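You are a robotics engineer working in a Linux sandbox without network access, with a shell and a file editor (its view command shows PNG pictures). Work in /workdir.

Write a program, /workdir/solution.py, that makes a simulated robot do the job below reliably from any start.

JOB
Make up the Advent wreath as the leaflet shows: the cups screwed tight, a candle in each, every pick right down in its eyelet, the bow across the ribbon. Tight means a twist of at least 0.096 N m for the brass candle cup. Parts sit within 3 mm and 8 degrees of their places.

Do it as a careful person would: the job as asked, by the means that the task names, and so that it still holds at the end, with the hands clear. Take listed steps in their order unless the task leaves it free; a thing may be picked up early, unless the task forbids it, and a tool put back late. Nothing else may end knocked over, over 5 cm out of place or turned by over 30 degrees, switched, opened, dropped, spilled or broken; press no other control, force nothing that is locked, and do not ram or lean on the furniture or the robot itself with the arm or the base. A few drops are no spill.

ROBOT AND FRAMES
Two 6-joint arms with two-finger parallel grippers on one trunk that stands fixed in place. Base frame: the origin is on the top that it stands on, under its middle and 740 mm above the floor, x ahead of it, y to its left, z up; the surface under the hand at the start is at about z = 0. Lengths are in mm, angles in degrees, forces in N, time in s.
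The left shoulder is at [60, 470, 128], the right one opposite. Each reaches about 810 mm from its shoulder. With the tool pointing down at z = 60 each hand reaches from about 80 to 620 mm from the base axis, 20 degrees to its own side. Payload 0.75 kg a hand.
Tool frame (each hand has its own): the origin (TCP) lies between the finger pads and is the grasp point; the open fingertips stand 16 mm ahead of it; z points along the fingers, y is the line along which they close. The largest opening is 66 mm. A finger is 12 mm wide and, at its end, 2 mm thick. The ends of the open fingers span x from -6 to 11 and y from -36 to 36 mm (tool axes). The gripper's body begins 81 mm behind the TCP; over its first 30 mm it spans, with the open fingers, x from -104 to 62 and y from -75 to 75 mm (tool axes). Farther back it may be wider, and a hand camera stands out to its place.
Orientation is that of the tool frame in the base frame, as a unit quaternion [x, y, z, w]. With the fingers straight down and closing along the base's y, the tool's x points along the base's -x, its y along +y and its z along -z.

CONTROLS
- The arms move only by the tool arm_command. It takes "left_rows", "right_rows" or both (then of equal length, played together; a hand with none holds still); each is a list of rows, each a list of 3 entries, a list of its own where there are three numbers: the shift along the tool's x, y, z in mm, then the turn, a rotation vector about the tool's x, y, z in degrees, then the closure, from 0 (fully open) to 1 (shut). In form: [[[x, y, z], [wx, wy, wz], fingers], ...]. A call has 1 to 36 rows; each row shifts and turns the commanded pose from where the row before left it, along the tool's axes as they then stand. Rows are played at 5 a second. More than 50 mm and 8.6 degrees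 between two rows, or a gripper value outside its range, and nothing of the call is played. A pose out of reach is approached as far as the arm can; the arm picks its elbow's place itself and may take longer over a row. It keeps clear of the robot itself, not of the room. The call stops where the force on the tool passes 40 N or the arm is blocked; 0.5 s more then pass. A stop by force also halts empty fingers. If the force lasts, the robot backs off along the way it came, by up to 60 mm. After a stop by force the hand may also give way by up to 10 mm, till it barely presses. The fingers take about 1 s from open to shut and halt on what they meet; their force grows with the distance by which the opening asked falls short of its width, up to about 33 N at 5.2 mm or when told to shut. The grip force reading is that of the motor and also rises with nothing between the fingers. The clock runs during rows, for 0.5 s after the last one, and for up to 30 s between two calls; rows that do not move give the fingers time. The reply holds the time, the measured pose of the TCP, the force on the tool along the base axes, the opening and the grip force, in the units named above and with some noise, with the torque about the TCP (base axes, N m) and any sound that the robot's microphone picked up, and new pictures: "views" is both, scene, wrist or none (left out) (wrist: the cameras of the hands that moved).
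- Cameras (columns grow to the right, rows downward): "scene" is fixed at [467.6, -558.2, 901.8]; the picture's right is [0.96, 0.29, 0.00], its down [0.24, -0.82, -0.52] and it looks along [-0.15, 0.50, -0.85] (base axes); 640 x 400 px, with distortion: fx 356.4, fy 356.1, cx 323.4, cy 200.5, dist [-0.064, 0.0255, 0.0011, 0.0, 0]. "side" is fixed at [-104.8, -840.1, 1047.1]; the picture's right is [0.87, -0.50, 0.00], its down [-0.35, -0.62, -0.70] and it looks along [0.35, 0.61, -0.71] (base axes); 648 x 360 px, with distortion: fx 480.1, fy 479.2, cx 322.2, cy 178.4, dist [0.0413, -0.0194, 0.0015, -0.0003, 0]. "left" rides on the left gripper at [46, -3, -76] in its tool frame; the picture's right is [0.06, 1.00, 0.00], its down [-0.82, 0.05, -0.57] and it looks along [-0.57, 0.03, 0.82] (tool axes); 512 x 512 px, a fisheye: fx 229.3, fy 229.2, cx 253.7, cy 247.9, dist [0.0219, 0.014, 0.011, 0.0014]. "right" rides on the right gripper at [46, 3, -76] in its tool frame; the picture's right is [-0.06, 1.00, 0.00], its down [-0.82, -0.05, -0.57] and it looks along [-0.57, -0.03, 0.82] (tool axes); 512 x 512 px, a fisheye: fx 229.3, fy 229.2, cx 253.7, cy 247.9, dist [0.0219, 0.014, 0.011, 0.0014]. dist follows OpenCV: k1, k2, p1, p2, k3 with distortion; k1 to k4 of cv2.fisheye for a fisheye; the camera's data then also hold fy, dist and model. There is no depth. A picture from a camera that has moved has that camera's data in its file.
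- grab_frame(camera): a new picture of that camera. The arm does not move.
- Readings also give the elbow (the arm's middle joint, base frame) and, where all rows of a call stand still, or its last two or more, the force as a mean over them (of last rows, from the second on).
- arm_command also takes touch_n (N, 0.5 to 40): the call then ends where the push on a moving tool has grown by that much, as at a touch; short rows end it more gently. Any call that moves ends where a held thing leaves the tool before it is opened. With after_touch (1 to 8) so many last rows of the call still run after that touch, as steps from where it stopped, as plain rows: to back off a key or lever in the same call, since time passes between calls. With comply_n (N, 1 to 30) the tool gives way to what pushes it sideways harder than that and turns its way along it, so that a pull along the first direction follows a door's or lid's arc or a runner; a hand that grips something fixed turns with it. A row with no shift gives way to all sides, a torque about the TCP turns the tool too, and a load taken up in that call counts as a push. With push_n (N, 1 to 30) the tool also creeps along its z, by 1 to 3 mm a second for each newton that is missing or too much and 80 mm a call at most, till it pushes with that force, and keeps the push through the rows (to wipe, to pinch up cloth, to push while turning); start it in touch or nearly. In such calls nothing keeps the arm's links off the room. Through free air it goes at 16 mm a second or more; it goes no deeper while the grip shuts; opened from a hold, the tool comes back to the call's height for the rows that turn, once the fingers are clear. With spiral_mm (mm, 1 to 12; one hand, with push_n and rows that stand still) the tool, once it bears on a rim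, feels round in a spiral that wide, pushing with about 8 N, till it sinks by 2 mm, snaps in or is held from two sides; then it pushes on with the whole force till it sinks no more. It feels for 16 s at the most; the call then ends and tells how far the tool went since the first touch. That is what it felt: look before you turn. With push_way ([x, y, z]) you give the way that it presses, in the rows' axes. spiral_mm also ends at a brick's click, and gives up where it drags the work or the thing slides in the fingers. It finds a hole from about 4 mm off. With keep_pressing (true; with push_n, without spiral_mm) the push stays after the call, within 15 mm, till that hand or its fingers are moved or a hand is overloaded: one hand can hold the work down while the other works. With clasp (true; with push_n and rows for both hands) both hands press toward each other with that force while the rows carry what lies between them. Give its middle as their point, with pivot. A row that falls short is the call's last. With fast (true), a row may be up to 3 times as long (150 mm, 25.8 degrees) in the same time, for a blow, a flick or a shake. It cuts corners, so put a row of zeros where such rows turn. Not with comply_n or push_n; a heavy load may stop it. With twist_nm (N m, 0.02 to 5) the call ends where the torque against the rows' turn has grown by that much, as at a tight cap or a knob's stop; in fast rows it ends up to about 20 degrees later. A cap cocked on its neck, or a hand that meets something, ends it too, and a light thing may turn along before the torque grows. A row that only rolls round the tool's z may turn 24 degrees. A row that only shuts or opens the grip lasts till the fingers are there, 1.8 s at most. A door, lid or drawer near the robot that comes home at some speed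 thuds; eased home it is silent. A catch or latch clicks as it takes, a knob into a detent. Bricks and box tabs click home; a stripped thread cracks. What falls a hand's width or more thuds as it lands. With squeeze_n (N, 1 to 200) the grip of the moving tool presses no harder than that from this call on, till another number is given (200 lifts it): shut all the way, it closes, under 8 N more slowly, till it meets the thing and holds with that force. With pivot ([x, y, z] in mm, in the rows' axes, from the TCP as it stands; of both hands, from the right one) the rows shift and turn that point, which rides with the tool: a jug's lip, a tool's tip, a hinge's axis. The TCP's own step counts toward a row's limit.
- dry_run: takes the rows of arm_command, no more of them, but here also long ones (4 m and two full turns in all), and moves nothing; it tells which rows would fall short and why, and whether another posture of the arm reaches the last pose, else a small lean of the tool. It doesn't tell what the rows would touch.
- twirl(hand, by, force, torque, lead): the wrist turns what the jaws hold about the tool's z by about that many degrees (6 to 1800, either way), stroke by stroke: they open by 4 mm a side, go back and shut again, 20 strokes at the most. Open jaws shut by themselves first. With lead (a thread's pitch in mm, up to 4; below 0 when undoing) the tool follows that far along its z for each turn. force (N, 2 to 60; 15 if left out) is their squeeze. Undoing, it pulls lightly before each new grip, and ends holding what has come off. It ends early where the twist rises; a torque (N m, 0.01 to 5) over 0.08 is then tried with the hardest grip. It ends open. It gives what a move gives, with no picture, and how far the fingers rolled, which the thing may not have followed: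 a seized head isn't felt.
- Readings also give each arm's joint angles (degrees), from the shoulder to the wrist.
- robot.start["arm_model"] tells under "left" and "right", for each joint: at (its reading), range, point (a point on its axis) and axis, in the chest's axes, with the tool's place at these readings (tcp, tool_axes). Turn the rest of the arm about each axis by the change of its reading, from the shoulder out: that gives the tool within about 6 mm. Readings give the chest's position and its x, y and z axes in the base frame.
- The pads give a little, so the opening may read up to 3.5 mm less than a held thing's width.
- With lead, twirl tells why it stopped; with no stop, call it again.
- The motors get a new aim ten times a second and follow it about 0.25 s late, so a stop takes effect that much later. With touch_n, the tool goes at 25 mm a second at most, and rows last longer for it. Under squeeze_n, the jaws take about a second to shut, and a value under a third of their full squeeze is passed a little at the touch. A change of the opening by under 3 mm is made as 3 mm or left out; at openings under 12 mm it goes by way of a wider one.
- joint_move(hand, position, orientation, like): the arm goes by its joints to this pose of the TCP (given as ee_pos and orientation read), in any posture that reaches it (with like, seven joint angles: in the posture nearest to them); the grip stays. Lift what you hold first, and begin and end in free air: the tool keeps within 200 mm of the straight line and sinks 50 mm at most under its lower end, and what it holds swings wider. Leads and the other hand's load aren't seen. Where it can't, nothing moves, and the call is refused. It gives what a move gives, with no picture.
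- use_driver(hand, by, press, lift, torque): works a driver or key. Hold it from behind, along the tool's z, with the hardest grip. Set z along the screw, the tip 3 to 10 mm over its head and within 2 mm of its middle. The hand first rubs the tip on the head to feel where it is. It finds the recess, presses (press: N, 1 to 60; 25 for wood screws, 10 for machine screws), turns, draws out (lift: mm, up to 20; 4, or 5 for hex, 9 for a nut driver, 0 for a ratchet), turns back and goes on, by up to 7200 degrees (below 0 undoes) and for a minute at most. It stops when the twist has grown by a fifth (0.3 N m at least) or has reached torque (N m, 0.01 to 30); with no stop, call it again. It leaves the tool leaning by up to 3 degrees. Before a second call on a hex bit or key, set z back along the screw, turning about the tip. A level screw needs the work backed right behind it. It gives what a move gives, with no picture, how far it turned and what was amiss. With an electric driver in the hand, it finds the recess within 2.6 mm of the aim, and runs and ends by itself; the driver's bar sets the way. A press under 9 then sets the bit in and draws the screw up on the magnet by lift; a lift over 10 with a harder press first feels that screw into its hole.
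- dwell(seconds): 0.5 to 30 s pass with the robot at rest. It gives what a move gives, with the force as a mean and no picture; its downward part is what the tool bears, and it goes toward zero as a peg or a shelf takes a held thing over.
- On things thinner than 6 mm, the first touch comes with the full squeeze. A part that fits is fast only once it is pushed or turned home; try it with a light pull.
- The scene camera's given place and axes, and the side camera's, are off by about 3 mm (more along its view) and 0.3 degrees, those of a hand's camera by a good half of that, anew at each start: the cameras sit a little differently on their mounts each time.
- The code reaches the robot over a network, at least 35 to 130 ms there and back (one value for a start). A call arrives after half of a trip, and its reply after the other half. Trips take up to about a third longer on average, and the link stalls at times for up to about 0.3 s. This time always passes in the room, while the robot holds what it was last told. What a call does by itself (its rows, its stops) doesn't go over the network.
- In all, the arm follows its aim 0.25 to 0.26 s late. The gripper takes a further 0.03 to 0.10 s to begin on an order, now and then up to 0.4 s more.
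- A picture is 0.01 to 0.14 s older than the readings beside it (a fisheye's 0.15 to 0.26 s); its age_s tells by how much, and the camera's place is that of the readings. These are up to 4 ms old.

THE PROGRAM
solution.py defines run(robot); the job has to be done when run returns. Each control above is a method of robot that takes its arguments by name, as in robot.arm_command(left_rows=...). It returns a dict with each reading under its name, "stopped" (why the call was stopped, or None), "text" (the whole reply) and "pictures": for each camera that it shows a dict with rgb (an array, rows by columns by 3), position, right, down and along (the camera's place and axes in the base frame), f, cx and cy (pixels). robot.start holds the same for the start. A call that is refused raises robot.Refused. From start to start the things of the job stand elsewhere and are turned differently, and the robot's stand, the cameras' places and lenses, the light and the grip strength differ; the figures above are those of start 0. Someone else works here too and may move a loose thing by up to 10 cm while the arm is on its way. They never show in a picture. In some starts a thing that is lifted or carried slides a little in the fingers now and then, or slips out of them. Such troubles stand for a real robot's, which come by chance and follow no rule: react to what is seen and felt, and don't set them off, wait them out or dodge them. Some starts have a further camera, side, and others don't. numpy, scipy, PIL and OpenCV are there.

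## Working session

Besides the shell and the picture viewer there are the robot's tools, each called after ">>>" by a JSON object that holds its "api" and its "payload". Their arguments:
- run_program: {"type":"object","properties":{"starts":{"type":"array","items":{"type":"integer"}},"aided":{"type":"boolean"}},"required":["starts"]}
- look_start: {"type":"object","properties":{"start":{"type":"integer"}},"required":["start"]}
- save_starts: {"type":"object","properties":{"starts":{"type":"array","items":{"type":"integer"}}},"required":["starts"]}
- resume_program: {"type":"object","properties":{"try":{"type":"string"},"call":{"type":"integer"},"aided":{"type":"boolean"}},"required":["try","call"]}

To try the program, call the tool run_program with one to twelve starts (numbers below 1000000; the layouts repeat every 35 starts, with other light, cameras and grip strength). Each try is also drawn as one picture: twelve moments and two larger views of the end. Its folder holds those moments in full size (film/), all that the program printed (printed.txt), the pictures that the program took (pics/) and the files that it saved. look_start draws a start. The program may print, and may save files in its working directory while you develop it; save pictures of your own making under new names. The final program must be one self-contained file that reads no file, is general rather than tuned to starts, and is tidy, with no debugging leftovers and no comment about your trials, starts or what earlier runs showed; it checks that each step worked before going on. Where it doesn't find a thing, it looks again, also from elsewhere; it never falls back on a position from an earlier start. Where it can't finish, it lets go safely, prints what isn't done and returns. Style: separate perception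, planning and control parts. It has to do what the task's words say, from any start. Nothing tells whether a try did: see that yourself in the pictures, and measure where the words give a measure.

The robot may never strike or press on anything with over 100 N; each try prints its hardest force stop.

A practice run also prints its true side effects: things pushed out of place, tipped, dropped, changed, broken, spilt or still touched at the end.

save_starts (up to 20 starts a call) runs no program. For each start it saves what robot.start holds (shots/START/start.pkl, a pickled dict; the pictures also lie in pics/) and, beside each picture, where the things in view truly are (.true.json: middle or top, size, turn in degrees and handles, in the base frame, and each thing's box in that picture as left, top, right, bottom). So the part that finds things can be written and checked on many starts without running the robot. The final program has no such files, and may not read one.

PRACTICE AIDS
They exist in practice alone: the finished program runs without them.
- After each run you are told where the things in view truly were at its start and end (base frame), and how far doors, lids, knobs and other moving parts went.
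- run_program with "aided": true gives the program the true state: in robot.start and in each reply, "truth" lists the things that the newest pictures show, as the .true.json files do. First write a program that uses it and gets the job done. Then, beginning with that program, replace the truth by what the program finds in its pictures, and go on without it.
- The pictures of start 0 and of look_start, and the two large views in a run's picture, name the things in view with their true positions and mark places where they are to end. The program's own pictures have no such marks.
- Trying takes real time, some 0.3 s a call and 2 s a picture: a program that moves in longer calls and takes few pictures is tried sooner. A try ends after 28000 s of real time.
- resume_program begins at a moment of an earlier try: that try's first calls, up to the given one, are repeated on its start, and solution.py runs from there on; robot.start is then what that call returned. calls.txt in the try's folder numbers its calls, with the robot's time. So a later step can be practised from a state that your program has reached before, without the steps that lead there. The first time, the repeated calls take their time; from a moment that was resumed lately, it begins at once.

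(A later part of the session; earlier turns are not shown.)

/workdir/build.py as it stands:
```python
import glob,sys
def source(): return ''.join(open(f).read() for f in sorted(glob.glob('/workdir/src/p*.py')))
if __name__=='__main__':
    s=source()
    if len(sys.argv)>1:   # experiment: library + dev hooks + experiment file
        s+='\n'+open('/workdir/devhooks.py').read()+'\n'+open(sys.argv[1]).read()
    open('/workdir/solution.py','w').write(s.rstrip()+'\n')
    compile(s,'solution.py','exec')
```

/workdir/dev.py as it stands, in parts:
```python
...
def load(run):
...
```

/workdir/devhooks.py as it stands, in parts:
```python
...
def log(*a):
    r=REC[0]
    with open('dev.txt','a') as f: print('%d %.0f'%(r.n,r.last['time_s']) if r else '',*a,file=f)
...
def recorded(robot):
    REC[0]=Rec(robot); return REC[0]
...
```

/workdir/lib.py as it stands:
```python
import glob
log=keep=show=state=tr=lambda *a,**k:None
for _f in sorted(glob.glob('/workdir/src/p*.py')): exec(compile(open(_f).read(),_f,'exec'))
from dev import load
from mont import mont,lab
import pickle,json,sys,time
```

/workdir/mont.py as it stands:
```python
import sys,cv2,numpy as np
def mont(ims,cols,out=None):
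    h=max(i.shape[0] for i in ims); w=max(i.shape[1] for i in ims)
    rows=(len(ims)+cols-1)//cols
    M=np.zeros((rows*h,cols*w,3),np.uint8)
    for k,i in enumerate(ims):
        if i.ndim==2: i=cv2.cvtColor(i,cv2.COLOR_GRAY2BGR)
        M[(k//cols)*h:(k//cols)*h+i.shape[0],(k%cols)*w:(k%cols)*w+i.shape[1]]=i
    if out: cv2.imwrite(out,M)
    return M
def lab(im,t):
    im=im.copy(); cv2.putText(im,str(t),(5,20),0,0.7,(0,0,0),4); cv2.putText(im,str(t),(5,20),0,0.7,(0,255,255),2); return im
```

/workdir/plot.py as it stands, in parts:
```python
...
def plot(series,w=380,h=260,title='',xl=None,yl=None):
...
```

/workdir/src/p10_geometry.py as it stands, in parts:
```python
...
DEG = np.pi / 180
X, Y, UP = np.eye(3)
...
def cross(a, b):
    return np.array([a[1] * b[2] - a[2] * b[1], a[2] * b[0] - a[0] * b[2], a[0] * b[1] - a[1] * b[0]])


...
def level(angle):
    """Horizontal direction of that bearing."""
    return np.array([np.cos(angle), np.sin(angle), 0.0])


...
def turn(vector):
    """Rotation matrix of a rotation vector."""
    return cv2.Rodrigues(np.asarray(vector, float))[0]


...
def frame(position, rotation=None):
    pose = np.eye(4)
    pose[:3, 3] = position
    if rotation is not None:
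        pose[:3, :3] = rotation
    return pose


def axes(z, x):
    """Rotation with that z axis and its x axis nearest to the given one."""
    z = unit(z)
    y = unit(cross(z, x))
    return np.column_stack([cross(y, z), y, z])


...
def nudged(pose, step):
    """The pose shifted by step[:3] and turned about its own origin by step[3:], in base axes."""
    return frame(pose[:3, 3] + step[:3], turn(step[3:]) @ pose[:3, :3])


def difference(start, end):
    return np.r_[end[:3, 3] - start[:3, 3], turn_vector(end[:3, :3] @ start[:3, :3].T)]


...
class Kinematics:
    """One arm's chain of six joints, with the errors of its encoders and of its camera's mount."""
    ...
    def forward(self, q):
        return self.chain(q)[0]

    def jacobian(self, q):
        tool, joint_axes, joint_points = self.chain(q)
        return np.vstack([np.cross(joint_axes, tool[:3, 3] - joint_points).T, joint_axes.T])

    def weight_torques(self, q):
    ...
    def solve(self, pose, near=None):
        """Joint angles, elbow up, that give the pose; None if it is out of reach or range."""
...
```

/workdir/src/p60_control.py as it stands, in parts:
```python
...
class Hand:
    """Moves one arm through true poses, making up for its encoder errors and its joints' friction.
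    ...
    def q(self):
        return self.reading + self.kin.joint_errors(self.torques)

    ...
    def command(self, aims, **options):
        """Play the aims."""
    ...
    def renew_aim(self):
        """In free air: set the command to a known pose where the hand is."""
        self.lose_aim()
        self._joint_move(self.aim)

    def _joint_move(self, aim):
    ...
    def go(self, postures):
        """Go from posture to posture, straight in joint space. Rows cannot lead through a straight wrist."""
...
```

View /workdir/v/a.png

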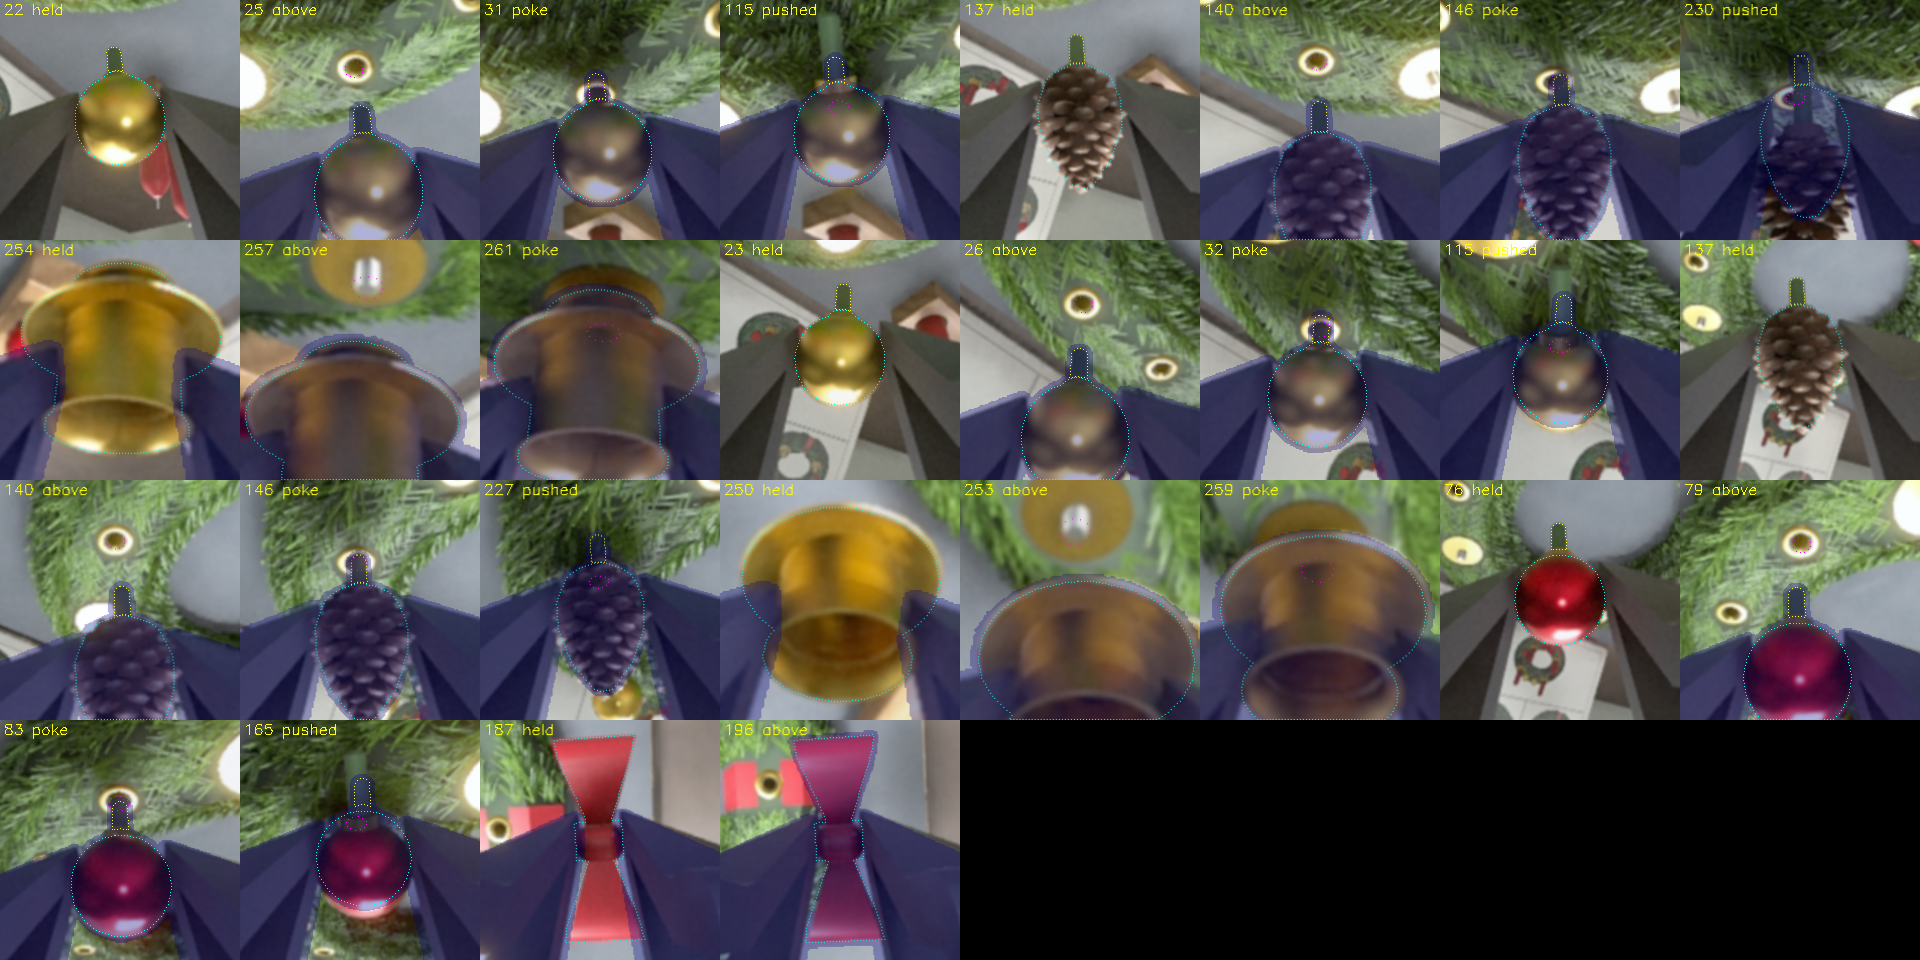

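```bash
cd /workdir && cat plot.py && cat > sysid.py <<'E'
from lib import *
np.set_printoptions(precision=2,suppress=True,linewidth=200)
def trace(run,h):
    L=load(run); st=L[0][3]; kin=Kinematics(st,h); out=[]; cmd=None; t0=0
    for n,name,kw,e in L:
        if h+'_ee_pos' not in e: continue
        aims=[]
        if name=='joint_move' and kw['hand']==h:
            cmd=frame(kw['position'],Rotation.from_quat(kw['orientation']).as_matrix()); aim=np.radians(kw['like'])[Kinematics.JOINTS]; aims=[aim]
        elif cmd is not None and h+'_rows' in kw:
            for r in kw[h+'_rows']:
                cmd=cmd@frame(r[0],turn(np.radians(r[1])))
                for _ in range(4): aim=aim+np.linalg.solve(kin.jacobian(aim),difference(kin.forward(aim),cmd))
                aims.append(aim)
        if aims:
            a=np.radians(e[h+'_joint angles'])[Kinematics.JOINTS]; raw=a.copy()
            gap=np.array(e[h+'_ee_pos'])-kin.forward(a)[:3,3]
            a[:3]+=np.clip(np.linalg.lstsq(kin.jacobian(a)[:3,:3],gap,rcond=.05)[0],-.05*DEG,.05*DEG)
            out.append(dict(n=n,name=name,aims=np.array(aims),q=a,raw=raw,tq=kin.weight_torques(a),t0=t0,t1=e['time_s'],F=np.array(e[h+'_force']),M=np.array(e[h+'_ft_torque']),J=kin.jacobian(a),op=e[h+'_opening']))
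        t0=e['time_s']
    return out
if __name__=='__main__':
    T=trace('016_start3','right'); last=T[0]
    for c in T:
        if 23<c['n']<75:
            print(c['n'],len(c['aims']),'%.1f'%(c['t1']-c['t0']),'daim',(c['aims'][-1]-last['aims'][-1])/DEG,'dq',(c['q']-last['q'])/DEG,'err',(c['aims'][-1]-c['q']+c['tq']/Hand.STIFFNESS)/DEG)
        last=c
E
python sysid.py | sed 's/  */ /g'
```

```text
import numpy as np,cv2
def plot(series,w=380,h=260,title='',xl=None,yl=None):
    im=np.full((h,w,3),255,np.uint8); P=np.vstack([np.column_stack(s[:2]) for s in series])
    lo,hi=P.min(0).astype(float),P.max(0).astype(float)
    if xl: lo[0],hi[0]=xl
    if yl: lo[1],hi[1]=yl
    hi=np.maximum(hi,lo+1e-6)
    f=lambda x,y:(int(40+(x-lo[0])/(hi[0]-lo[0])*(w-50)),int(h-20-(y-lo[1])/(hi[1]-lo[1])*(h-40)))
    cols=[(200,0,0),(0,0,200),(0,150,0),(150,0,150),(0,140,200),(90,90,90),(160,160,0)]
    for t in np.linspace(0,1,5):
        x,y=lo+(hi-lo)*t; cv2.line(im,f(lo[0],y),f(hi[0],y),(225,)*3); cv2.line(im,f(x,lo[1]),f(x,hi[1]),(225,)*3)
        cv2.putText(im,'%.3g'%y,(0,f(x,y)[1]+4),0,.38,(0,0,0)); cv2.putText(im,'%.3g'%x,(f(x,y)[0]-12,h-5),0,.38,(0,0,0))
    for k,s in enumerate(series):
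        pts=[f(x,y) for x,y in zip(*s[:2])]
        for i,p in enumerate(pts):
            cv2.circle(im,p,2,cols[k%7],-1)
            if i and len(s)==2: cv2.line(im,pts[i-1],p,cols[k%7],1)
    cv2.putText(im,title,(45,14),0,.5,(0,0,0)); return im
24 6 2.3 daim [ -7.98 -12.69 25.86 0.38 -13.41 -8.12] dq [ -7.77 -12.06 25.48 0.5 -13.4 -7.9 ] err [-0.18 -0.73 0.59 0.24 0.47 -0.33]
25 3 1.1 daim [ 0.27 3.46 -2.43 -0.06 -0.81 0.23] dq [-0.03 1.87 -1.48 -0.1 -0.9 0. ] err [ 0.12 0.89 -0.36 0.28 0.57 -0.1 ]
26 1 0.8 daim [-0.03 -0.75 0.49 -0.1 0.08 0. ] dq [ 0. 0.04 -0.09 0.1 0.4 0. ] err [ 0.09 0.1 0.22 0.07 0.24 -0.09]
27 4 1.4 daim [ 0.49 -1.83 3.96 -0.24 -2.06 0.62] dq [ 0.19 -1.09 3.59 -0.4 -2.3 0.3 ] err [ 0.38 -0.66 0.59 0.23 0.48 0.22]
28 2 1.0 daim [-0.28 1.68 0.48 0.09 -0.86 0.4 ] dq [ 0. 0.21 0.8 -0.1 -0.8 0.7 ] err [ 0.1 0.81 0.27 0.43 0.42 -0.07]
29 2 0.9 daim [ 0. -0.73 -1.24 -0.1 0.1 -0.19] dq [-0. -0. -0.6 0.3 0.1 -0.3] err [ 0.1 0.09 -0.37 0.01 0.42 0.04]
30 2 1.0 daim [-0. -0. 1.16 -0.02 -0.16 -0.3 ] dq [-0.01 0.05 0.2 -0.1 -0.2 -0.1 ] err [ 0.11 0.04 0.59 0.09 0.46 -0.16]
31 9 2.4 daim [-0.01 1.7 1.44 -0.12 -2.33 0.44] dq [-0.01 0.95 1.14 -0.4 -2.1 0.1 ] err [0.11 0.79 0.89 0.38 0.23 0.18]
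32 1 0.7 daim [-0.01 -0.71 -0.76 -0.18 0.32 -0.44] dq [ 0.02 0. 0. -0.1 0. 0. ] err [ 0.07 0.08 0.13 0.3 0.55 -0.27]
33 6 1.9 daim [ 0.02 -1.64 -1.85 0.16 2.35 -0.6 ] dq [ 0.03 -0.68 -1.55 0. 2.5 -0.5 ] err [ 0.07 -0.88 -0.17 0.47 0.4 -0.37]
34 3 1.1 daim [ 0.03 -0.18 -0.52 0.26 0.75 0.68] dq [-0.03 -0.12 -0.5 0.3 0.7 0.5 ] err [ 0.13 -0.93 -0.19 0.43 0.44 -0.19]
35 2 1.0 daim [-0.03 0.76 1.54 -0.08 -1.03 -0.22] dq [ 0.04 0.01 1.03 -0.1 -1.3 0. ] err [ 0.06 -0.18 0.31 0.44 0.71 -0.41]
36 2 0.9 daim [-0.3 0.01 -1.19 0.17 0.42 0. ] dq [-0.02 -0.03 -0.33 0.4 0.4 -0.2 ] err [-0.21 -0.14 -0.54 0.2 0.73 -0.2 ]
37 2 1.0 daim [ 0.28 -0.03 0.44 -0.39 -0.03 -0.2 ] dq [-0. 0.03 -0.03 -0.4 0.2 -0.1 ] err [ 0.07 -0.21 -0.07 0.23 0.5 -0.31]
38 9 2.4 daim [-0. 1.66 1.79 -0.14 -2.12 0.45] dq [ 0.01 0.54 1.05 0. -2. -0.3 ] err [0.06 0.92 0.67 0.07 0.38 0.44]
39 5 1.5 daim [ 0.01 -2.49 -2.23 0.48 2.07 -0.84] dq [-0.01 -0.81 -1.32 -0.2 2. 0. ] err [ 0.08 -0.77 -0.24 0.77 0.45 -0.41]
40 2 1.0 daim [-0.01 -0.55 0.96 0.03 0.59 0.76] dq [ 0.01 -0.67 0.2 0.3 0.2 0.4 ] err [ 0.06 -0.66 0.53 0.49 0.84 -0.04]
41 2 1.0 daim [ 0.01 2.01 0.7 -0.07 -0.83 -0.23] dq [ 0.01 0.46 0.93 -0.1 -1. 0. ] err [ 0.06 0.9 0.29 0.51 1.01 -0.28]
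42 9 2.3 daim [ 0.01 0.92 1.45 -0.34 -2.35 0.56] dq [-0.01 0.71 0.98 -0.2 -2.1 -0.1 ] err [0.08 1.11 0.76 0.36 0.76 0.38]
43 5 1.6 daim [-0.01 -2.42 -2.39 0.32 2.12 -0.65] dq [-0.02 -0.69 -1.05 0.1 1.9 0. ] err [ 0.1 -0.63 -0.57 0.59 0.98 -0.28]
44 3 1.1 daim [-0.02 1.87 -1.63 0.28 1.79 -0. ] dq [ 0. 0.15 -1.17 0.5 1.5 0. ] err [ 0.07 1.1 -1.02 0.36 1.27 -0.28]
45 2 1.0 daim [ 0. 0.47 0.52 -0.35 -0.78 0. ] dq [-0.01 0.65 -0.19 -0.1 -0.8 0. ] err [ 0.08 0.93 -0.32 0.11 1.29 -0.28]
46 2 1.0 daim [-0.01 -1.64 0.5 0.12 0.31 0. ] dq [ 0.02 -0.04 0. -0.3 1.1 -0.1 ] err [ 0.05 -0.67 0.18 0.55 0.48 -0.18]
47 2 0.9 daim [ 0.02 -0.09 0.21 -0.01 -0.89 0.45] dq [-0.01 -0.07 0.16 0.1 -1.3 0.1 ] err [ 0.08 -0.69 0.24 0.43 0.91 0.18]
48 9 2.4 daim [-0.01 2.49 1.49 -0.34 -2.47 0.33] dq [ 0. 0.61 0.85 -0.2 -2.3 0.1 ] err [0.07 1.19 0.87 0.28 0.76 0.41]
49 4 1.4 daim [ 0. -2.4 -2.41 0.06 1.59 -0.46] dq [ 0.02 -0.44 -0.97 -0.2 1.3 0.1 ] err [ 0.05 -0.78 -0.56 0.56 1.05 -0.16]
50 3 1.1 daim [ 0.02 -1.16 1.76 0.37 1.62 0.1 ] dq [ 0. -1.2 0.85 0.5 1.8 -0.1 ] err [ 0.07 -0.76 0.35 0.43 0.84 0.04]
51 2 1.0 daim [ 0. 1.74 0.62 -0.07 -1.03 -0.1 ] dq [-0.01 0.07 0.7 -0.2 -1.1 0.2 ] err [ 0.08 0.91 0.27 0.55 0.92 -0.26]
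52 2 0.9 daim [-0.01 0.13 -1. -0.2 0.28 0.2 ] dq [-0.02 0.32 -0.6 0. 0.8 0. ] err [ 0.09 0.72 -0.13 0.36 0.39 -0.06]
53 2 1.0 daim [-0.02 -1.69 1.34 0. -0.65 -0. ] dq [-0. -0.3 0.93 -0.2 -1.2 0.2 ] err [ 0.07 -0.68 0.28 0.56 0.95 -0.26]
54 9 2.4 daim [-0. 2.42 1.42 -0.46 -2.32 0.76] dq [ 0.02 0.78 0.77 -0.1 -2. 0. ] err [0.05 0.96 0.93 0.18 0.63 0.5 ]
55 5 1.5 daim [ 0.02 -2.36 -2.5 0.45 2.15 -0.56] dq [-0.01 -0.54 -1.2 0. 2. 0. ] err [ 0.08 -0.86 -0.36 0.65 0.77 -0.06]
56 3 1.2 daim [-0.35 2.24 -2.26 0.41 2.23 -0.68] dq [-0.02 0.5 -1.98 0.4 2. -0.1 ] err [-0.25 0.89 -0.64 0.66 1. -0.64]
57 2 0.9 daim [ 0.28 0.33 1.24 -0.07 -0.91 0.27] dq [ 0.01 0.37 0.18 0.1 -0.8 -0.2 ] err [ 0.02 0.86 0.42 0.47 0.89 -0.17]
58 2 1.0 daim [-0.32 -0.76 0.18 0.1 0.09 -0.2 ] dq [-0.01 -0.01 0.07 0.2 0.3 -0.2 ] err [-0.3 0.11 0.54 0.37 0.68 -0.17]
59 2 1.0 daim [ 0.29 -0.01 0.12 -0.08 -0.07 -0.2 ] dq [-0.01 -0.02 0.12 0. -0.2 -0.1 ] err [ 0. 0.12 0.53 0.28 0.82 -0.27]
60 9 2.3 daim [-0.01 1.65 1.44 -0.14 -2.29 0.49] dq [ 0.03 0.55 1.11 -0.3 -2.1 -0.2 ] err [-0.04 1.22 0.86 0.44 0.63 0.42]
61 5 1.6 daim [ 0.03 -2.54 -2.22 0.24 2.01 -0.79] dq [-0.02 -0.47 -0.89 0. 1.6 0. ] err [ 0. -0.85 -0.47 0.7 1.05 -0.37]
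62 3 1.2 daim [ 0.33 -1.32 2.23 -0.28 0.35 0.86] dq [ 0.03 -1.31 1.09 0.1 0.6 0.1 ] err [ 0.31 -0.87 0.68 0.31 0.79 0.4 ]
63 2 0.9 daim [-0.29 1.63 0.64 0.1 -1.06 0.62] dq [ 0.02 0.14 0.5 0.2 -0.7 0.6 ] err [0. 0.61 0.81 0.21 0.44 0.42]
64 2 1.0 daim [ 0.02 -1.57 0.13 -0.22 -0.22 -0.28] dq [-0.01 -0.08 0.37 -0.5 -0.5 0.2 ] err [ 0.03 -0.88 0.57 0.51 0.72 -0.06]
65 2 1.0 daim [-0.01 0.76 -1.05 0.41 0.37 0.2 ] dq [0. 0. 0.03 0.1 0.1 0.5 ] err [ 0.02 -0.12 -0.51 0.82 0.98 -0.35]
66 8 2.2 daim [ 0. 1.63 2.24 -0.38 -2.31 1.12] dq [-0.02 0.52 0.72 0.1 -2. 0.5 ] err [0.04 1. 1. 0.32 0.69 0.27]
67 5 1.5 daim [-0.02 -2.44 -2.34 0.39 1.73 -0.13] dq [ 0.01 -0.5 -1.22 0.3 1.7 0.2 ] err [ 0.01 -0.95 -0.12 0.41 0.72 -0.05]
68 2 1.0 daim [ 0.39 1.91 -1.65 -0.05 1.92 -1.55] dq [ 0.05 0.32 -1.67 0.2 2.1 -1.5 ] err [ 0.35 0.65 -0.1 0.16 0.53 -0.1 ]
69 2 1.1 daim [-0.29 0.29 1.74 -0.45 -1.33 0.29] dq [-0.02 0.48 0.57 -0.7 -1.2 0.2 ] err [ 0.08 0.46 1.07 0.42 0.39 -0.02]
70 2 0.9 daim [ 0.33 -1.69 0.29 0.48 0.11 0.2 ] dq [ 0.24 -0.12 0.52 0.2 0.2 0.3 ] err [ 0.18 -1.11 0.84 0.7 0.3 -0.12]
71 2 1.0 daim [-0.73 -0.06 -1.09 -0.12 -0.14 -0.33] dq [-0. -0.4 -0.02 0.1 -0.6 -0.1 ] err [-0.55 -0.77 -0.22 0.47 0.77 -0.35]
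72 10 2.6 daim [ 0.33 2.58 2.66 -0.2 -2.76 0.91] dq [-0.01 0.55 1.5 -0.1 -2.8 0.3 ] err [-0.21 1.26 0.94 0.36 0.82 0.26]
73 5 1.5 daim [-0.01 -2.65 -2.02 0.5 1.57 -0.31] dq [-0.03 -0.68 -0.67 0.6 1.5 0.1 ] err [-0.19 -0.72 -0.41 0.26 0.89 -0.14]
74 3 1.2 daim [-0.7 1.54 -1.2 -0.25 2.42 -1.23] dq [-0.46 0. -1.03 -0.2 2.4 -1.1 ] err [-0.44 0.82 -0.58 0.21 0.89 -0.28]
```

```bash
cd /workdir && cat > t27.py <<'E'
from sysid import *
from plot import plot
T=trace('016_start3','right')
S=[(a,b) for a,b in zip(T,T[1:]) if 24<b['n']<107 or 140<b['n']<219]
err=np.array([(b['aims'][-1]-b['q']+b['tq']/Hand.STIFFNESS)/DEG for a,b in S]); dq=np.array([(b['q']-a['q'])/DEG for a,b in S])
P=lambda q:(q[1]+q[2]+q[4])/DEG
absP=np.array([P(b['aims'][-1]) for a,b in S]); dP=np.array([P(b['aims'][-1])-P(a['aims'][-1]) for a,b in S])
def lastrow(a,b):
    A=np.r_[a['aims'][-1:],b['aims']]; d=np.diff(A,axis=0); k=np.where(np.abs(d).max(1)>1e-6)[0]; return d[k[-1]] if len(k) else d[-1]
lr=np.array([lastrow(a,b) for a,b in S]); n=np.array([b['n'] for a,b in S]); A=n<120
up=dq[:,4]>0; free=np.array([len(b['aims'])<8 for a,b in S])
ims=[]
for x,t in ((absP,'abs pitch'),(dP,'dP'),(P(lr.T),'last row dP'),(err[:,1],'shoulder err'),(err[:,2],'elbow err'),(n,'n'),(dq[:,4],'dq4'),(np.array([b['q'][4]/DEG for a,b in S]),'q4')):
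    ims.append(plot([(x[m],err[m,4],'.') for m in (up&free&A,~up&free&A,~free&A,up&free&~A,~up&free&~A)],480,300,'pitch err vs '+t))
mont(ims,4,'v/a.png')
E
python t27.py
```

```text
(no output)
```

View /workdir/v/a.png

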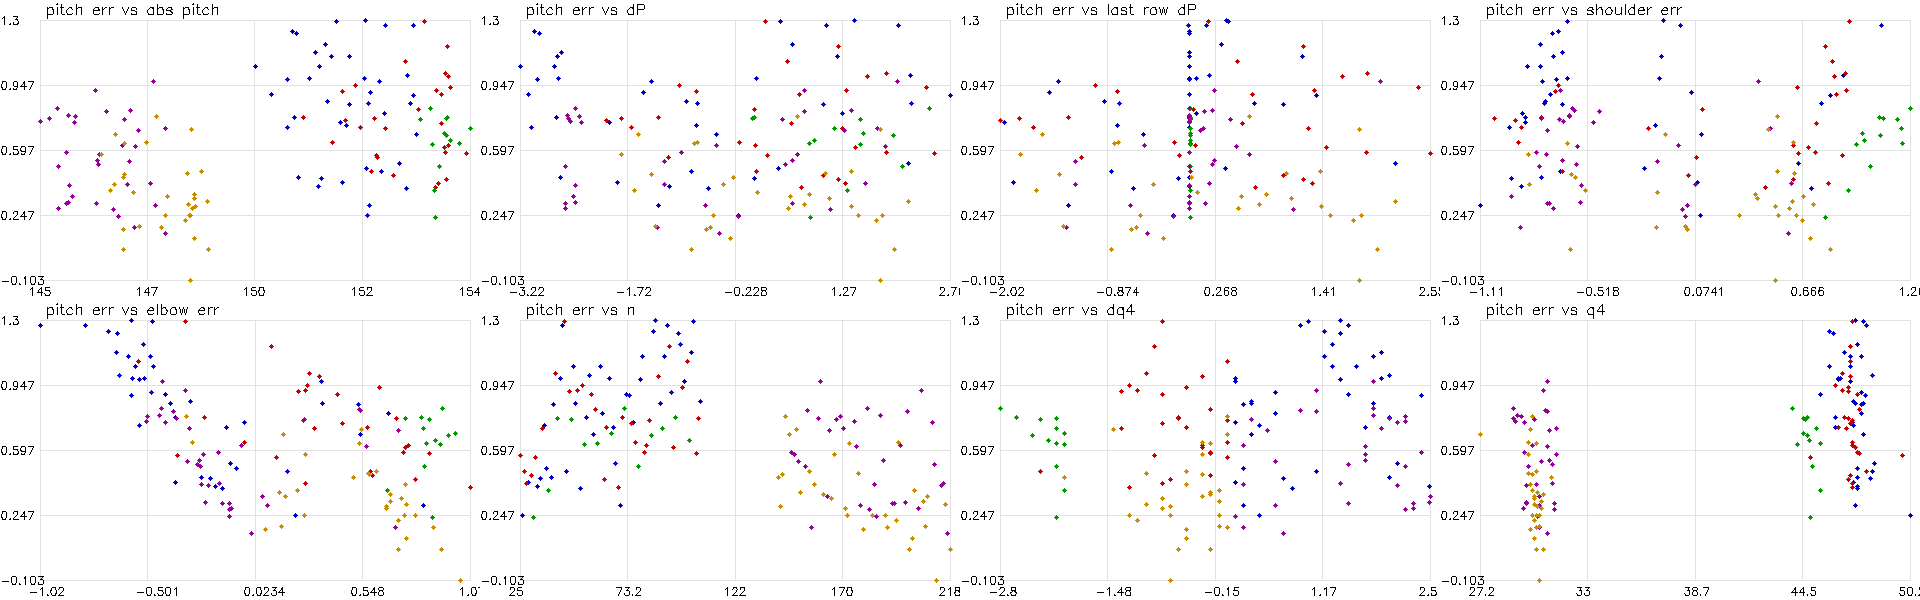

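```bash
cd /workdir && cat > t28.py <<'E'
from sysid import *
T=trace('016_start3','right')
P=lambda q:(q[...,1]+q[...,2]+q[...,4])/DEG
sg=0
for a,b in zip(T,T[1:]):
    if 140<b['n']<190:
        e=(b['aims'][-1]-b['q']+b['tq']/Hand.STIFFNESS)/DEG; dq=(b['q']-a['q'])/DEG
        A=np.r_[a['aims'][-1:],b['aims']]; d=np.diff(A,axis=0); dp=d@b['J'][:3].T; o=level(b['q'][0])
        print(b['n'],'e4 %.2f e2 %+.2f e1 %+.2f dq4 %+.1f dq2 %+.2f'%(e[4],e[2],e[1],dq[4],dq[2]),'P %.2f'%P(A[-1]),'dP',P(d)[:3].round(2),'dr',(dp@o)[:3].round(1),'dz',dp[:3,2].round(1))
E
python t28.py | sed 's/  */ /g'
```

```text
141 e4 0.45 e2 +0.50 e1 -0.58 dq4 -2.0 dq2 +2.76 P 146.96 dP [-0.28 0.01 0.02] dr [-5. -3. -2.9] dz [ 0.1 -2.6 -2.6]
142 e4 0.29 e2 +0.67 e1 +0.52 dq4 -0.7 dq2 +0.34 P 148.36 dP [ 1.4 -0. ] dr [-1.2 -0. ] dz [-16.1 0. ]
143 e4 0.47 e2 +0.58 e1 -0.61 dq4 -0.3 dq2 +0.23 P 146.97 dP [-1.39 -0. ] dr [0.3 0. ] dz [10.9 0. ]
144 e4 0.78 e2 -0.31 e1 +0.53 dq4 +0.0 dq2 -0.10 P 147.60 dP [0.64 0. ] dr [ 3.7 -0. ] dz [-5.1 -0. ]
145 e4 0.77 e2 +0.59 e1 +0.97 dq4 -2.8 dq2 +1.27 P 148.37 dP [0.74 0. 0. ] dr [-4.7 -0.1 -0. ] dz [-7.4 -1.8 -1.8]
146 e4 0.68 e2 +0.16 e1 -0.09 dq4 +0.0 dq2 -0.01 P 146.80 dP [-1.57] dr [3.5] dz [11.6]
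147 e4 0.58 e2 -0.15 e1 -0.80 dq4 +2.4 dq2 -1.20 P 145.84 dP [-0.95 -0. -0. ] dr [ 2.5 -0.1 -0. ] dz [10.3 2.5 2.5]
148 e4 0.57 e2 -0.23 e1 -0.74 dq4 +1.7 dq2 -0.80 P 146.47 dP [ 0.64 -0. ] dr [-0.3 -0. ] dz [ 4. -0.]
149 e4 0.71 e2 +0.54 e1 +0.48 dq4 -1.4 dq2 +0.69 P 148.27 dP [ 1.8 -0. ] dr [-5.1 0. ] dz [-20.4 0. ]
150 e4 0.53 e2 -0.30 e1 -0.13 dq4 +0.6 dq2 -0.19 P 147.06 dP [-1.21 0. ] dr [ 4.7 -0. ] dz [10.7 -0. ]
151 e4 0.37 e2 +0.14 e1 -0.13 dq4 -0.2 dq2 +0.00 P 147.14 dP [ 0.08 -0. ] dr [-1.3 -0. ] dz [-2.1 0. ]
152 e4 0.47 e2 +0.86 e1 +0.75 dq4 -2.7 dq2 +1.00 P 148.27 dP [1.1 0. 0. ] dr [-3.2 -0.1 -0. ] dz [-9.9 -1.9 -1.8]
153 e4 0.51 e2 -0.24 e1 -0.78 dq4 +2.2 dq2 -1.09 P 145.69 dP [-2.57 -0. -0. ] dr [ 6.8 -0.1 -0. ] dz [22.1 2.4 2.5]
154 e4 0.81 e2 +0.54 e1 -0.59 dq4 +0.9 dq2 +0.19 P 147.08 dP [1.16 0.24 0. ] dr [-6.6 -1.9 -0. ] dz [-3.8 1.9 -0. ]
155 e4 0.48 e2 +0.62 e1 +0.53 dq4 -0.5 dq2 +0.32 P 148.48 dP [1.39 0. ] dr [-0.7 -0. ] dz [-16. -0.]
156 e4 0.18 e2 +0.71 e1 -0.89 dq4 +0.2 dq2 -0.02 P 147.17 dP [-1.31 0. ] dr [0.6 0. ] dz [10.3 0. ]
157 e4 0.41 e2 +0.76 e1 -0.84 dq4 -0.5 dq2 +0.04 P 146.78 dP [-0.39 -0. ] dr [0.4 0. ] dz [ 1.5 -0. ]
158 e4 0.50 e2 +0.94 e1 +0.72 dq4 -2.9 dq2 +1.16 P 148.04 dP [1.23 0. 0. ] dr [-1. -0.1 -0. ] dz [-12.1 -2. -1.9]
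159 e4 0.77 e2 -0.36 e1 -0.77 dq4 +2.0 dq2 -0.80 P 145.50 dP [-2.52 -0. -0. ] dr [ 6.3 -0.1 -0. ] dz [22. 2.4 2.4]
160 e4 0.97 e2 -0.43 e1 +0.42 dq4 +1.8 dq2 -1.16 P 147.53 dP [ 2.03 -0. ] dr [ 0.1 -0. ] dz [-6.1 -0. ]
161 e4 0.36 e2 +0.69 e1 +0.41 dq4 -0.2 dq2 +0.02 P 148.34 dP [ 0.81 -0. ] dr [-4.1 0. ] dz [-9.7 -0. ]
162 e4 0.42 e2 +0.94 e1 +0.70 dq4 -2.7 dq2 +1.04 P 148.43 dP [0.06 0. 0. ] dr [-0.2 -0.1 -0. ] dz [-2. -1.9 -1.9]
163 e4 0.35 e2 +0.06 e1 -0.94 dq4 +2.5 dq2 -1.36 P 145.95 dP [-2.46 -0. -0. ] dr [ 6.4 -0.1 -0. ] dz [22.4 2.4 2.4]
164 e4 0.70 e2 +0.72 e1 -0.74 dq4 +0.5 dq2 +0.89 P 147.25 dP [ 1.19 0.11 -0. ] dr [-7.5 -2.9 0. ] dz [-3.9 1.6 0. ]
165 e4 0.34 e2 +0.74 e1 +0.42 dq4 -0.8 dq2 +0.48 P 148.33 dP [ 1.08 -0. ] dr [-0.2 0. ] dz [-15.4 0. ]
166 e4 0.57 e2 +0.27 e1 -0.84 dq4 -0.3 dq2 -0.01 P 146.53 dP [-1.8 0. ] dr [3.3 0. ] dz [13.5 0. ]
167 e4 0.76 e2 +0.26 e1 -0.67 dq4 +0.3 dq2 +0.00 P 146.96 dP [0.43 0. ] dr [-1.3 0. ] dz [-0.4 -0. ]
168 e4 0.51 e2 +0.88 e1 +0.88 dq4 -2.9 dq2 +1.25 P 148.42 dP [1.43 0. 0. ] dr [-3.1 -0.1 -0. ] dz [-14.3 -1.8 -1.8]
169 e4 0.78 e2 -0.50 e1 -0.62 dq4 +2.2 dq2 -0.75 P 146.02 dP [-2.38 -0. -0. ] dr [ 6. -0.1 -0. ] dz [21.9 2.4 2.5]
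170 e4 0.71 e2 -0.29 e1 +0.49 dq4 +1.9 dq2 -2.00 P 147.77 dP [ 1.6 0.15 -0. ] dr [ 0.7 2.8 -0. ] dz [-8.7 2.7 -0. ]
171 e4 0.28 e2 +0.67 e1 +0.59 dq4 -0.8 dq2 +0.38 P 148.29 dP [0.52 0. ] dr [-3.8 -0. ] dz [-9.7 0. ]
172 e4 0.25 e2 +0.27 e1 +0.32 dq4 -0.1 dq2 -0.08 P 147.77 dP [-0.52 0. ] dr [ 2.9 -0. ] dz [2.4 0. ]
173 e4 0.63 e2 +0.54 e1 -0.63 dq4 -0.2 dq2 +0.21 P 146.97 dP [-0.8 -0. ] dr [-2.3 0. ] dz [8.9 0. ]
174 e4 0.68 e2 +0.62 e1 +0.71 dq4 -3.3 dq2 +1.32 P 147.83 dP [0.83 0. 0. ] dr [-0. -0.1 -0. ] dz [-11.1 -1.8 -1.8]
175 e4 0.75 e2 -0.50 e1 -0.65 dq4 +2.2 dq2 -1.02 P 145.32 dP [-2.5 -0. -0. ] dr [ 6.6 -0.1 -0. ] dz [21. 2.7 2.7]
176 e4 0.62 e2 +0.57 e1 -0.57 dq4 +1.7 dq2 +0.49 P 147.18 dP [ 1.37 0.49 -0. ] dr [-8.9 -3.7 0. ] dz [-4.5 2. 0. ]
177 e4 0.47 e2 +0.58 e1 +0.62 dq4 -1.0 dq2 +0.46 P 148.21 dP [1.03 0. ] dr [-0.3 -0. ] dz [-15. -0.]
178 e4 0.30 e2 +0.09 e1 +0.03 dq4 +0.6 dq2 +0.02 P 147.57 dP [-0.63 0. ] dr [ 1.6 -0. ] dz [ 7.1 -0. ]
179 e4 0.17 e2 +0.07 e1 +0.03 dq4 -0.5 dq2 +0.03 P 146.95 dP [-0.62 -0. ] dr [ 1.9 -0. ] dz [1. 0.]
180 e4 0.19 e2 +0.86 e1 +0.87 dq4 -2.7 dq2 +1.01 P 148.10 dP [1.12 0. 0. ] dr [-3.4 -0.1 -0. ] dz [-9.9 -1.9 -1.8]
181 e4 0.82 e2 -0.43 e1 -0.60 dq4 +1.8 dq2 -0.98 P 145.65 dP [-2.43 -0. -0. ] dr [ 6.7 -0.1 -0. ] dz [21.8 2.4 2.5]
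182 e4 0.28 e2 -0.10 e1 +0.00 dq4 +2.2 dq2 -1.52 P 146.75 dP [ 1.1 -0. ] dr [ 1.2 -0. ] dz [-0.6 0. ]
183 e4 0.24 e2 +0.75 e1 +0.63 dq4 -1.2 dq2 +0.80 P 148.24 dP [1.49 0. ] dr [-6. -0.] dz [-17.1 -0. ]
184 e4 0.41 e2 -0.24 e1 +0.08 dq4 +0.2 dq2 +0.00 P 147.03 dP [-1.21 -0. ] dr [4.7 0. ] dz [10.4 -0. ]
185 e4 0.24 e2 -0.10 e1 +0.02 dq4 +0.1 dq2 -0.19 P 146.86 dP [-0.17 0. ] dr [0.6 0. ] dz [0.8 0. ]
186 e4 0.34 e2 +1.03 e1 +0.95 dq4 -2.9 dq2 +1.14 P 148.42 dP [1.54 0. 0. ] dr [-5.8 -0.1 -0. ] dz [-12.9 -2. -1.9]
187 e4 0.79 e2 -0.44 e1 -0.62 dq4 +1.8 dq2 -0.69 P 145.87 dP [-2.54 -0. -0. ] dr [ 6.7 -0. -0. ] dz [22. 2.4 2.4]
188 e4 0.54 e2 -0.25 e1 -0.66 dq4 +1.7 dq2 -0.56 P 146.44 dP [0.31 0.26 0. ] dr [-1.6 -0.6 -0. ] dz [ 0.9 3. -0. ]
189 e4 0.24 e2 +0.80 e1 +0.53 dq4 -0.7 dq2 +0.22 P 148.27 dP [1.83 0. ] dr [-4.9 -0. ] dz [-19.1 -0. ]
```

```bash
cd /workdir && cat > e9.py <<'E'
def run(robot):
    r=recorded(robot); h=Hand(r,'right'); h.renew_aim()
    o=level(50*DEG); q=h.kin.solve(frame((400,-70,130),turn(cross(o,UP)*25*DEG)@axes(-UP,-o)))
    l=Hand(r,'left'); l.renew_aim(); l.go([l.rest_posture]); h.go([q])
    def rep(tag):
        log(tag,np.round((h.aim-a0)/DEG,2).tolist(),np.round((h.reading-r0)/DEG,2).tolist())
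    def step(tag,dp,w,n=1):
        p=h.kin.forward(h.aim); h.command([h.kin.solve(nudged(p,np.r_[dp,w]*k/n),h.aim) for k in range(1,n+1)]); rep(tag)
    a0,r0=h.aim,h.reading; Z=np.zeros(3); ax=cross(o,UP)
    for k in range(4): step('still',Z,Z)
    for s in (1,-1):
        for k in range(14): step('turn',Z,s*ax*.15*DEG)
    for s in (1,-1):
        for k in range(14): step('shift',s*UP*1.0,Z)
    for k in range(8): step('dither',(-1)**k*UP*4.0,Z)
    for k in range(8):
        h.command([h.aim+np.eye(6)[1]*(-1)**k*.6*DEG]); rep('shoulder')
    for s in (1,-1):
        for k in range(8): h._joint_move(h.aim+s*np.array([.15,0,.15,.15,.15,.15])*DEG); rep('jm')
    for k in range(3): step('still',Z,Z)
E
python build.py e9.py
```

```text
(no output)
```

>>> {"api": "run_program", "payload": {"starts": [3], "aided": true}}

```text
start 3: the program ran to its end; ended at 79 s after 99 calls; force stops 0; side effects: none; picture: runs/017_start3/film.png
truly, at the start (base frame, mm): fir ring middle [350.0, -16.0, 32.0], turned -89.0 degrees; advent candle middle [429.0, 166.0, 63.0], turned -89.0 degrees; advent candle middle [428.0, 226.0, 63.0], turned -89.0 degrees; advent candle middle [426.0, 286.0, 63.0], turned -89.0 degrees; advent candle middle [425.0, 346.0, 63.0], turned -89.0 degrees; red bauble pick middle [416.0, -205.0, 40.0], turned -89.0 degrees; pine cone pick middle [418.0, -285.0, 45.0], turned -89.0 degrees; gold bauble pick middle [420.0, -365.0, 40.0], turned -89.0 degrees; gold bauble pick middle [326.0, -206.0, 40.0], turned -89.0 degrees; red bauble pick middle [328.0, -286.0, 40.0], turned -89.0 degrees; pine cone pick middle [369.0, -337.0, 43.0], turned -119.0 degrees; stiff bow pick middle [198.0, -299.0, 30.0], turned 100.0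 degrees; brass candle cup middle [367.0, 196.0, 28.0], turned -93.0 degrees; brass candle cup middle [367.0, 307.0, 28.0], turned -84.0 degrees; brass candle cup middle [255.0, 197.0, 28.0], turned 73.0 degrees; brass candle cup middle [174.0, 318.0, 28.0], turned -136.0 degrees
truly, at the end (base frame, mm): fir ring middle [350.0, -16.0, 32.0], turned -89.0 degrees; advent candle middle [429.0, 166.0, 63.0], turned -89.0 degrees; advent candle middle [428.0, 226.0, 63.0], turned -89.0 degrees; advent candle middle [426.0, 286.0, 63.0], turned -89.0 degrees; advent candle middle [425.0, 346.0, 63.0], turned -89.0 degrees; red bauble pick middle [416.0, -205.0, 40.0], turned -89.0 degrees; pine cone pick middle [418.0, -285.0, 45.0], turned -89.0 degrees; gold bauble pick middle [420.0, -365.0, 40.0], turned -89.0 degrees; gold bauble pick middle [326.0, -206.0, 40.0], turned -89.0 degrees; red bauble pick middle [328.0, -286.0, 40.0], turned -89.0 degrees; pine cone pick middle [369.0, -337.0, 43.0], turned -119.0 degrees; stiff bow pick middle [198.0, -299.0, 30.0], turned 100.0 degrees; brass candle cup middle [367.0, 196.0, 28.0], turned -93.0 degrees; brass candle cup middle [367.0, 307.0, 28.0], turned -84.0 degrees; brass candle cup middle [255.0, 197.0, 28.0], turned 73.0 degrees; brass candle cup middle [174.0, 318.0, 28.0], turned -136.0 degrees
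```

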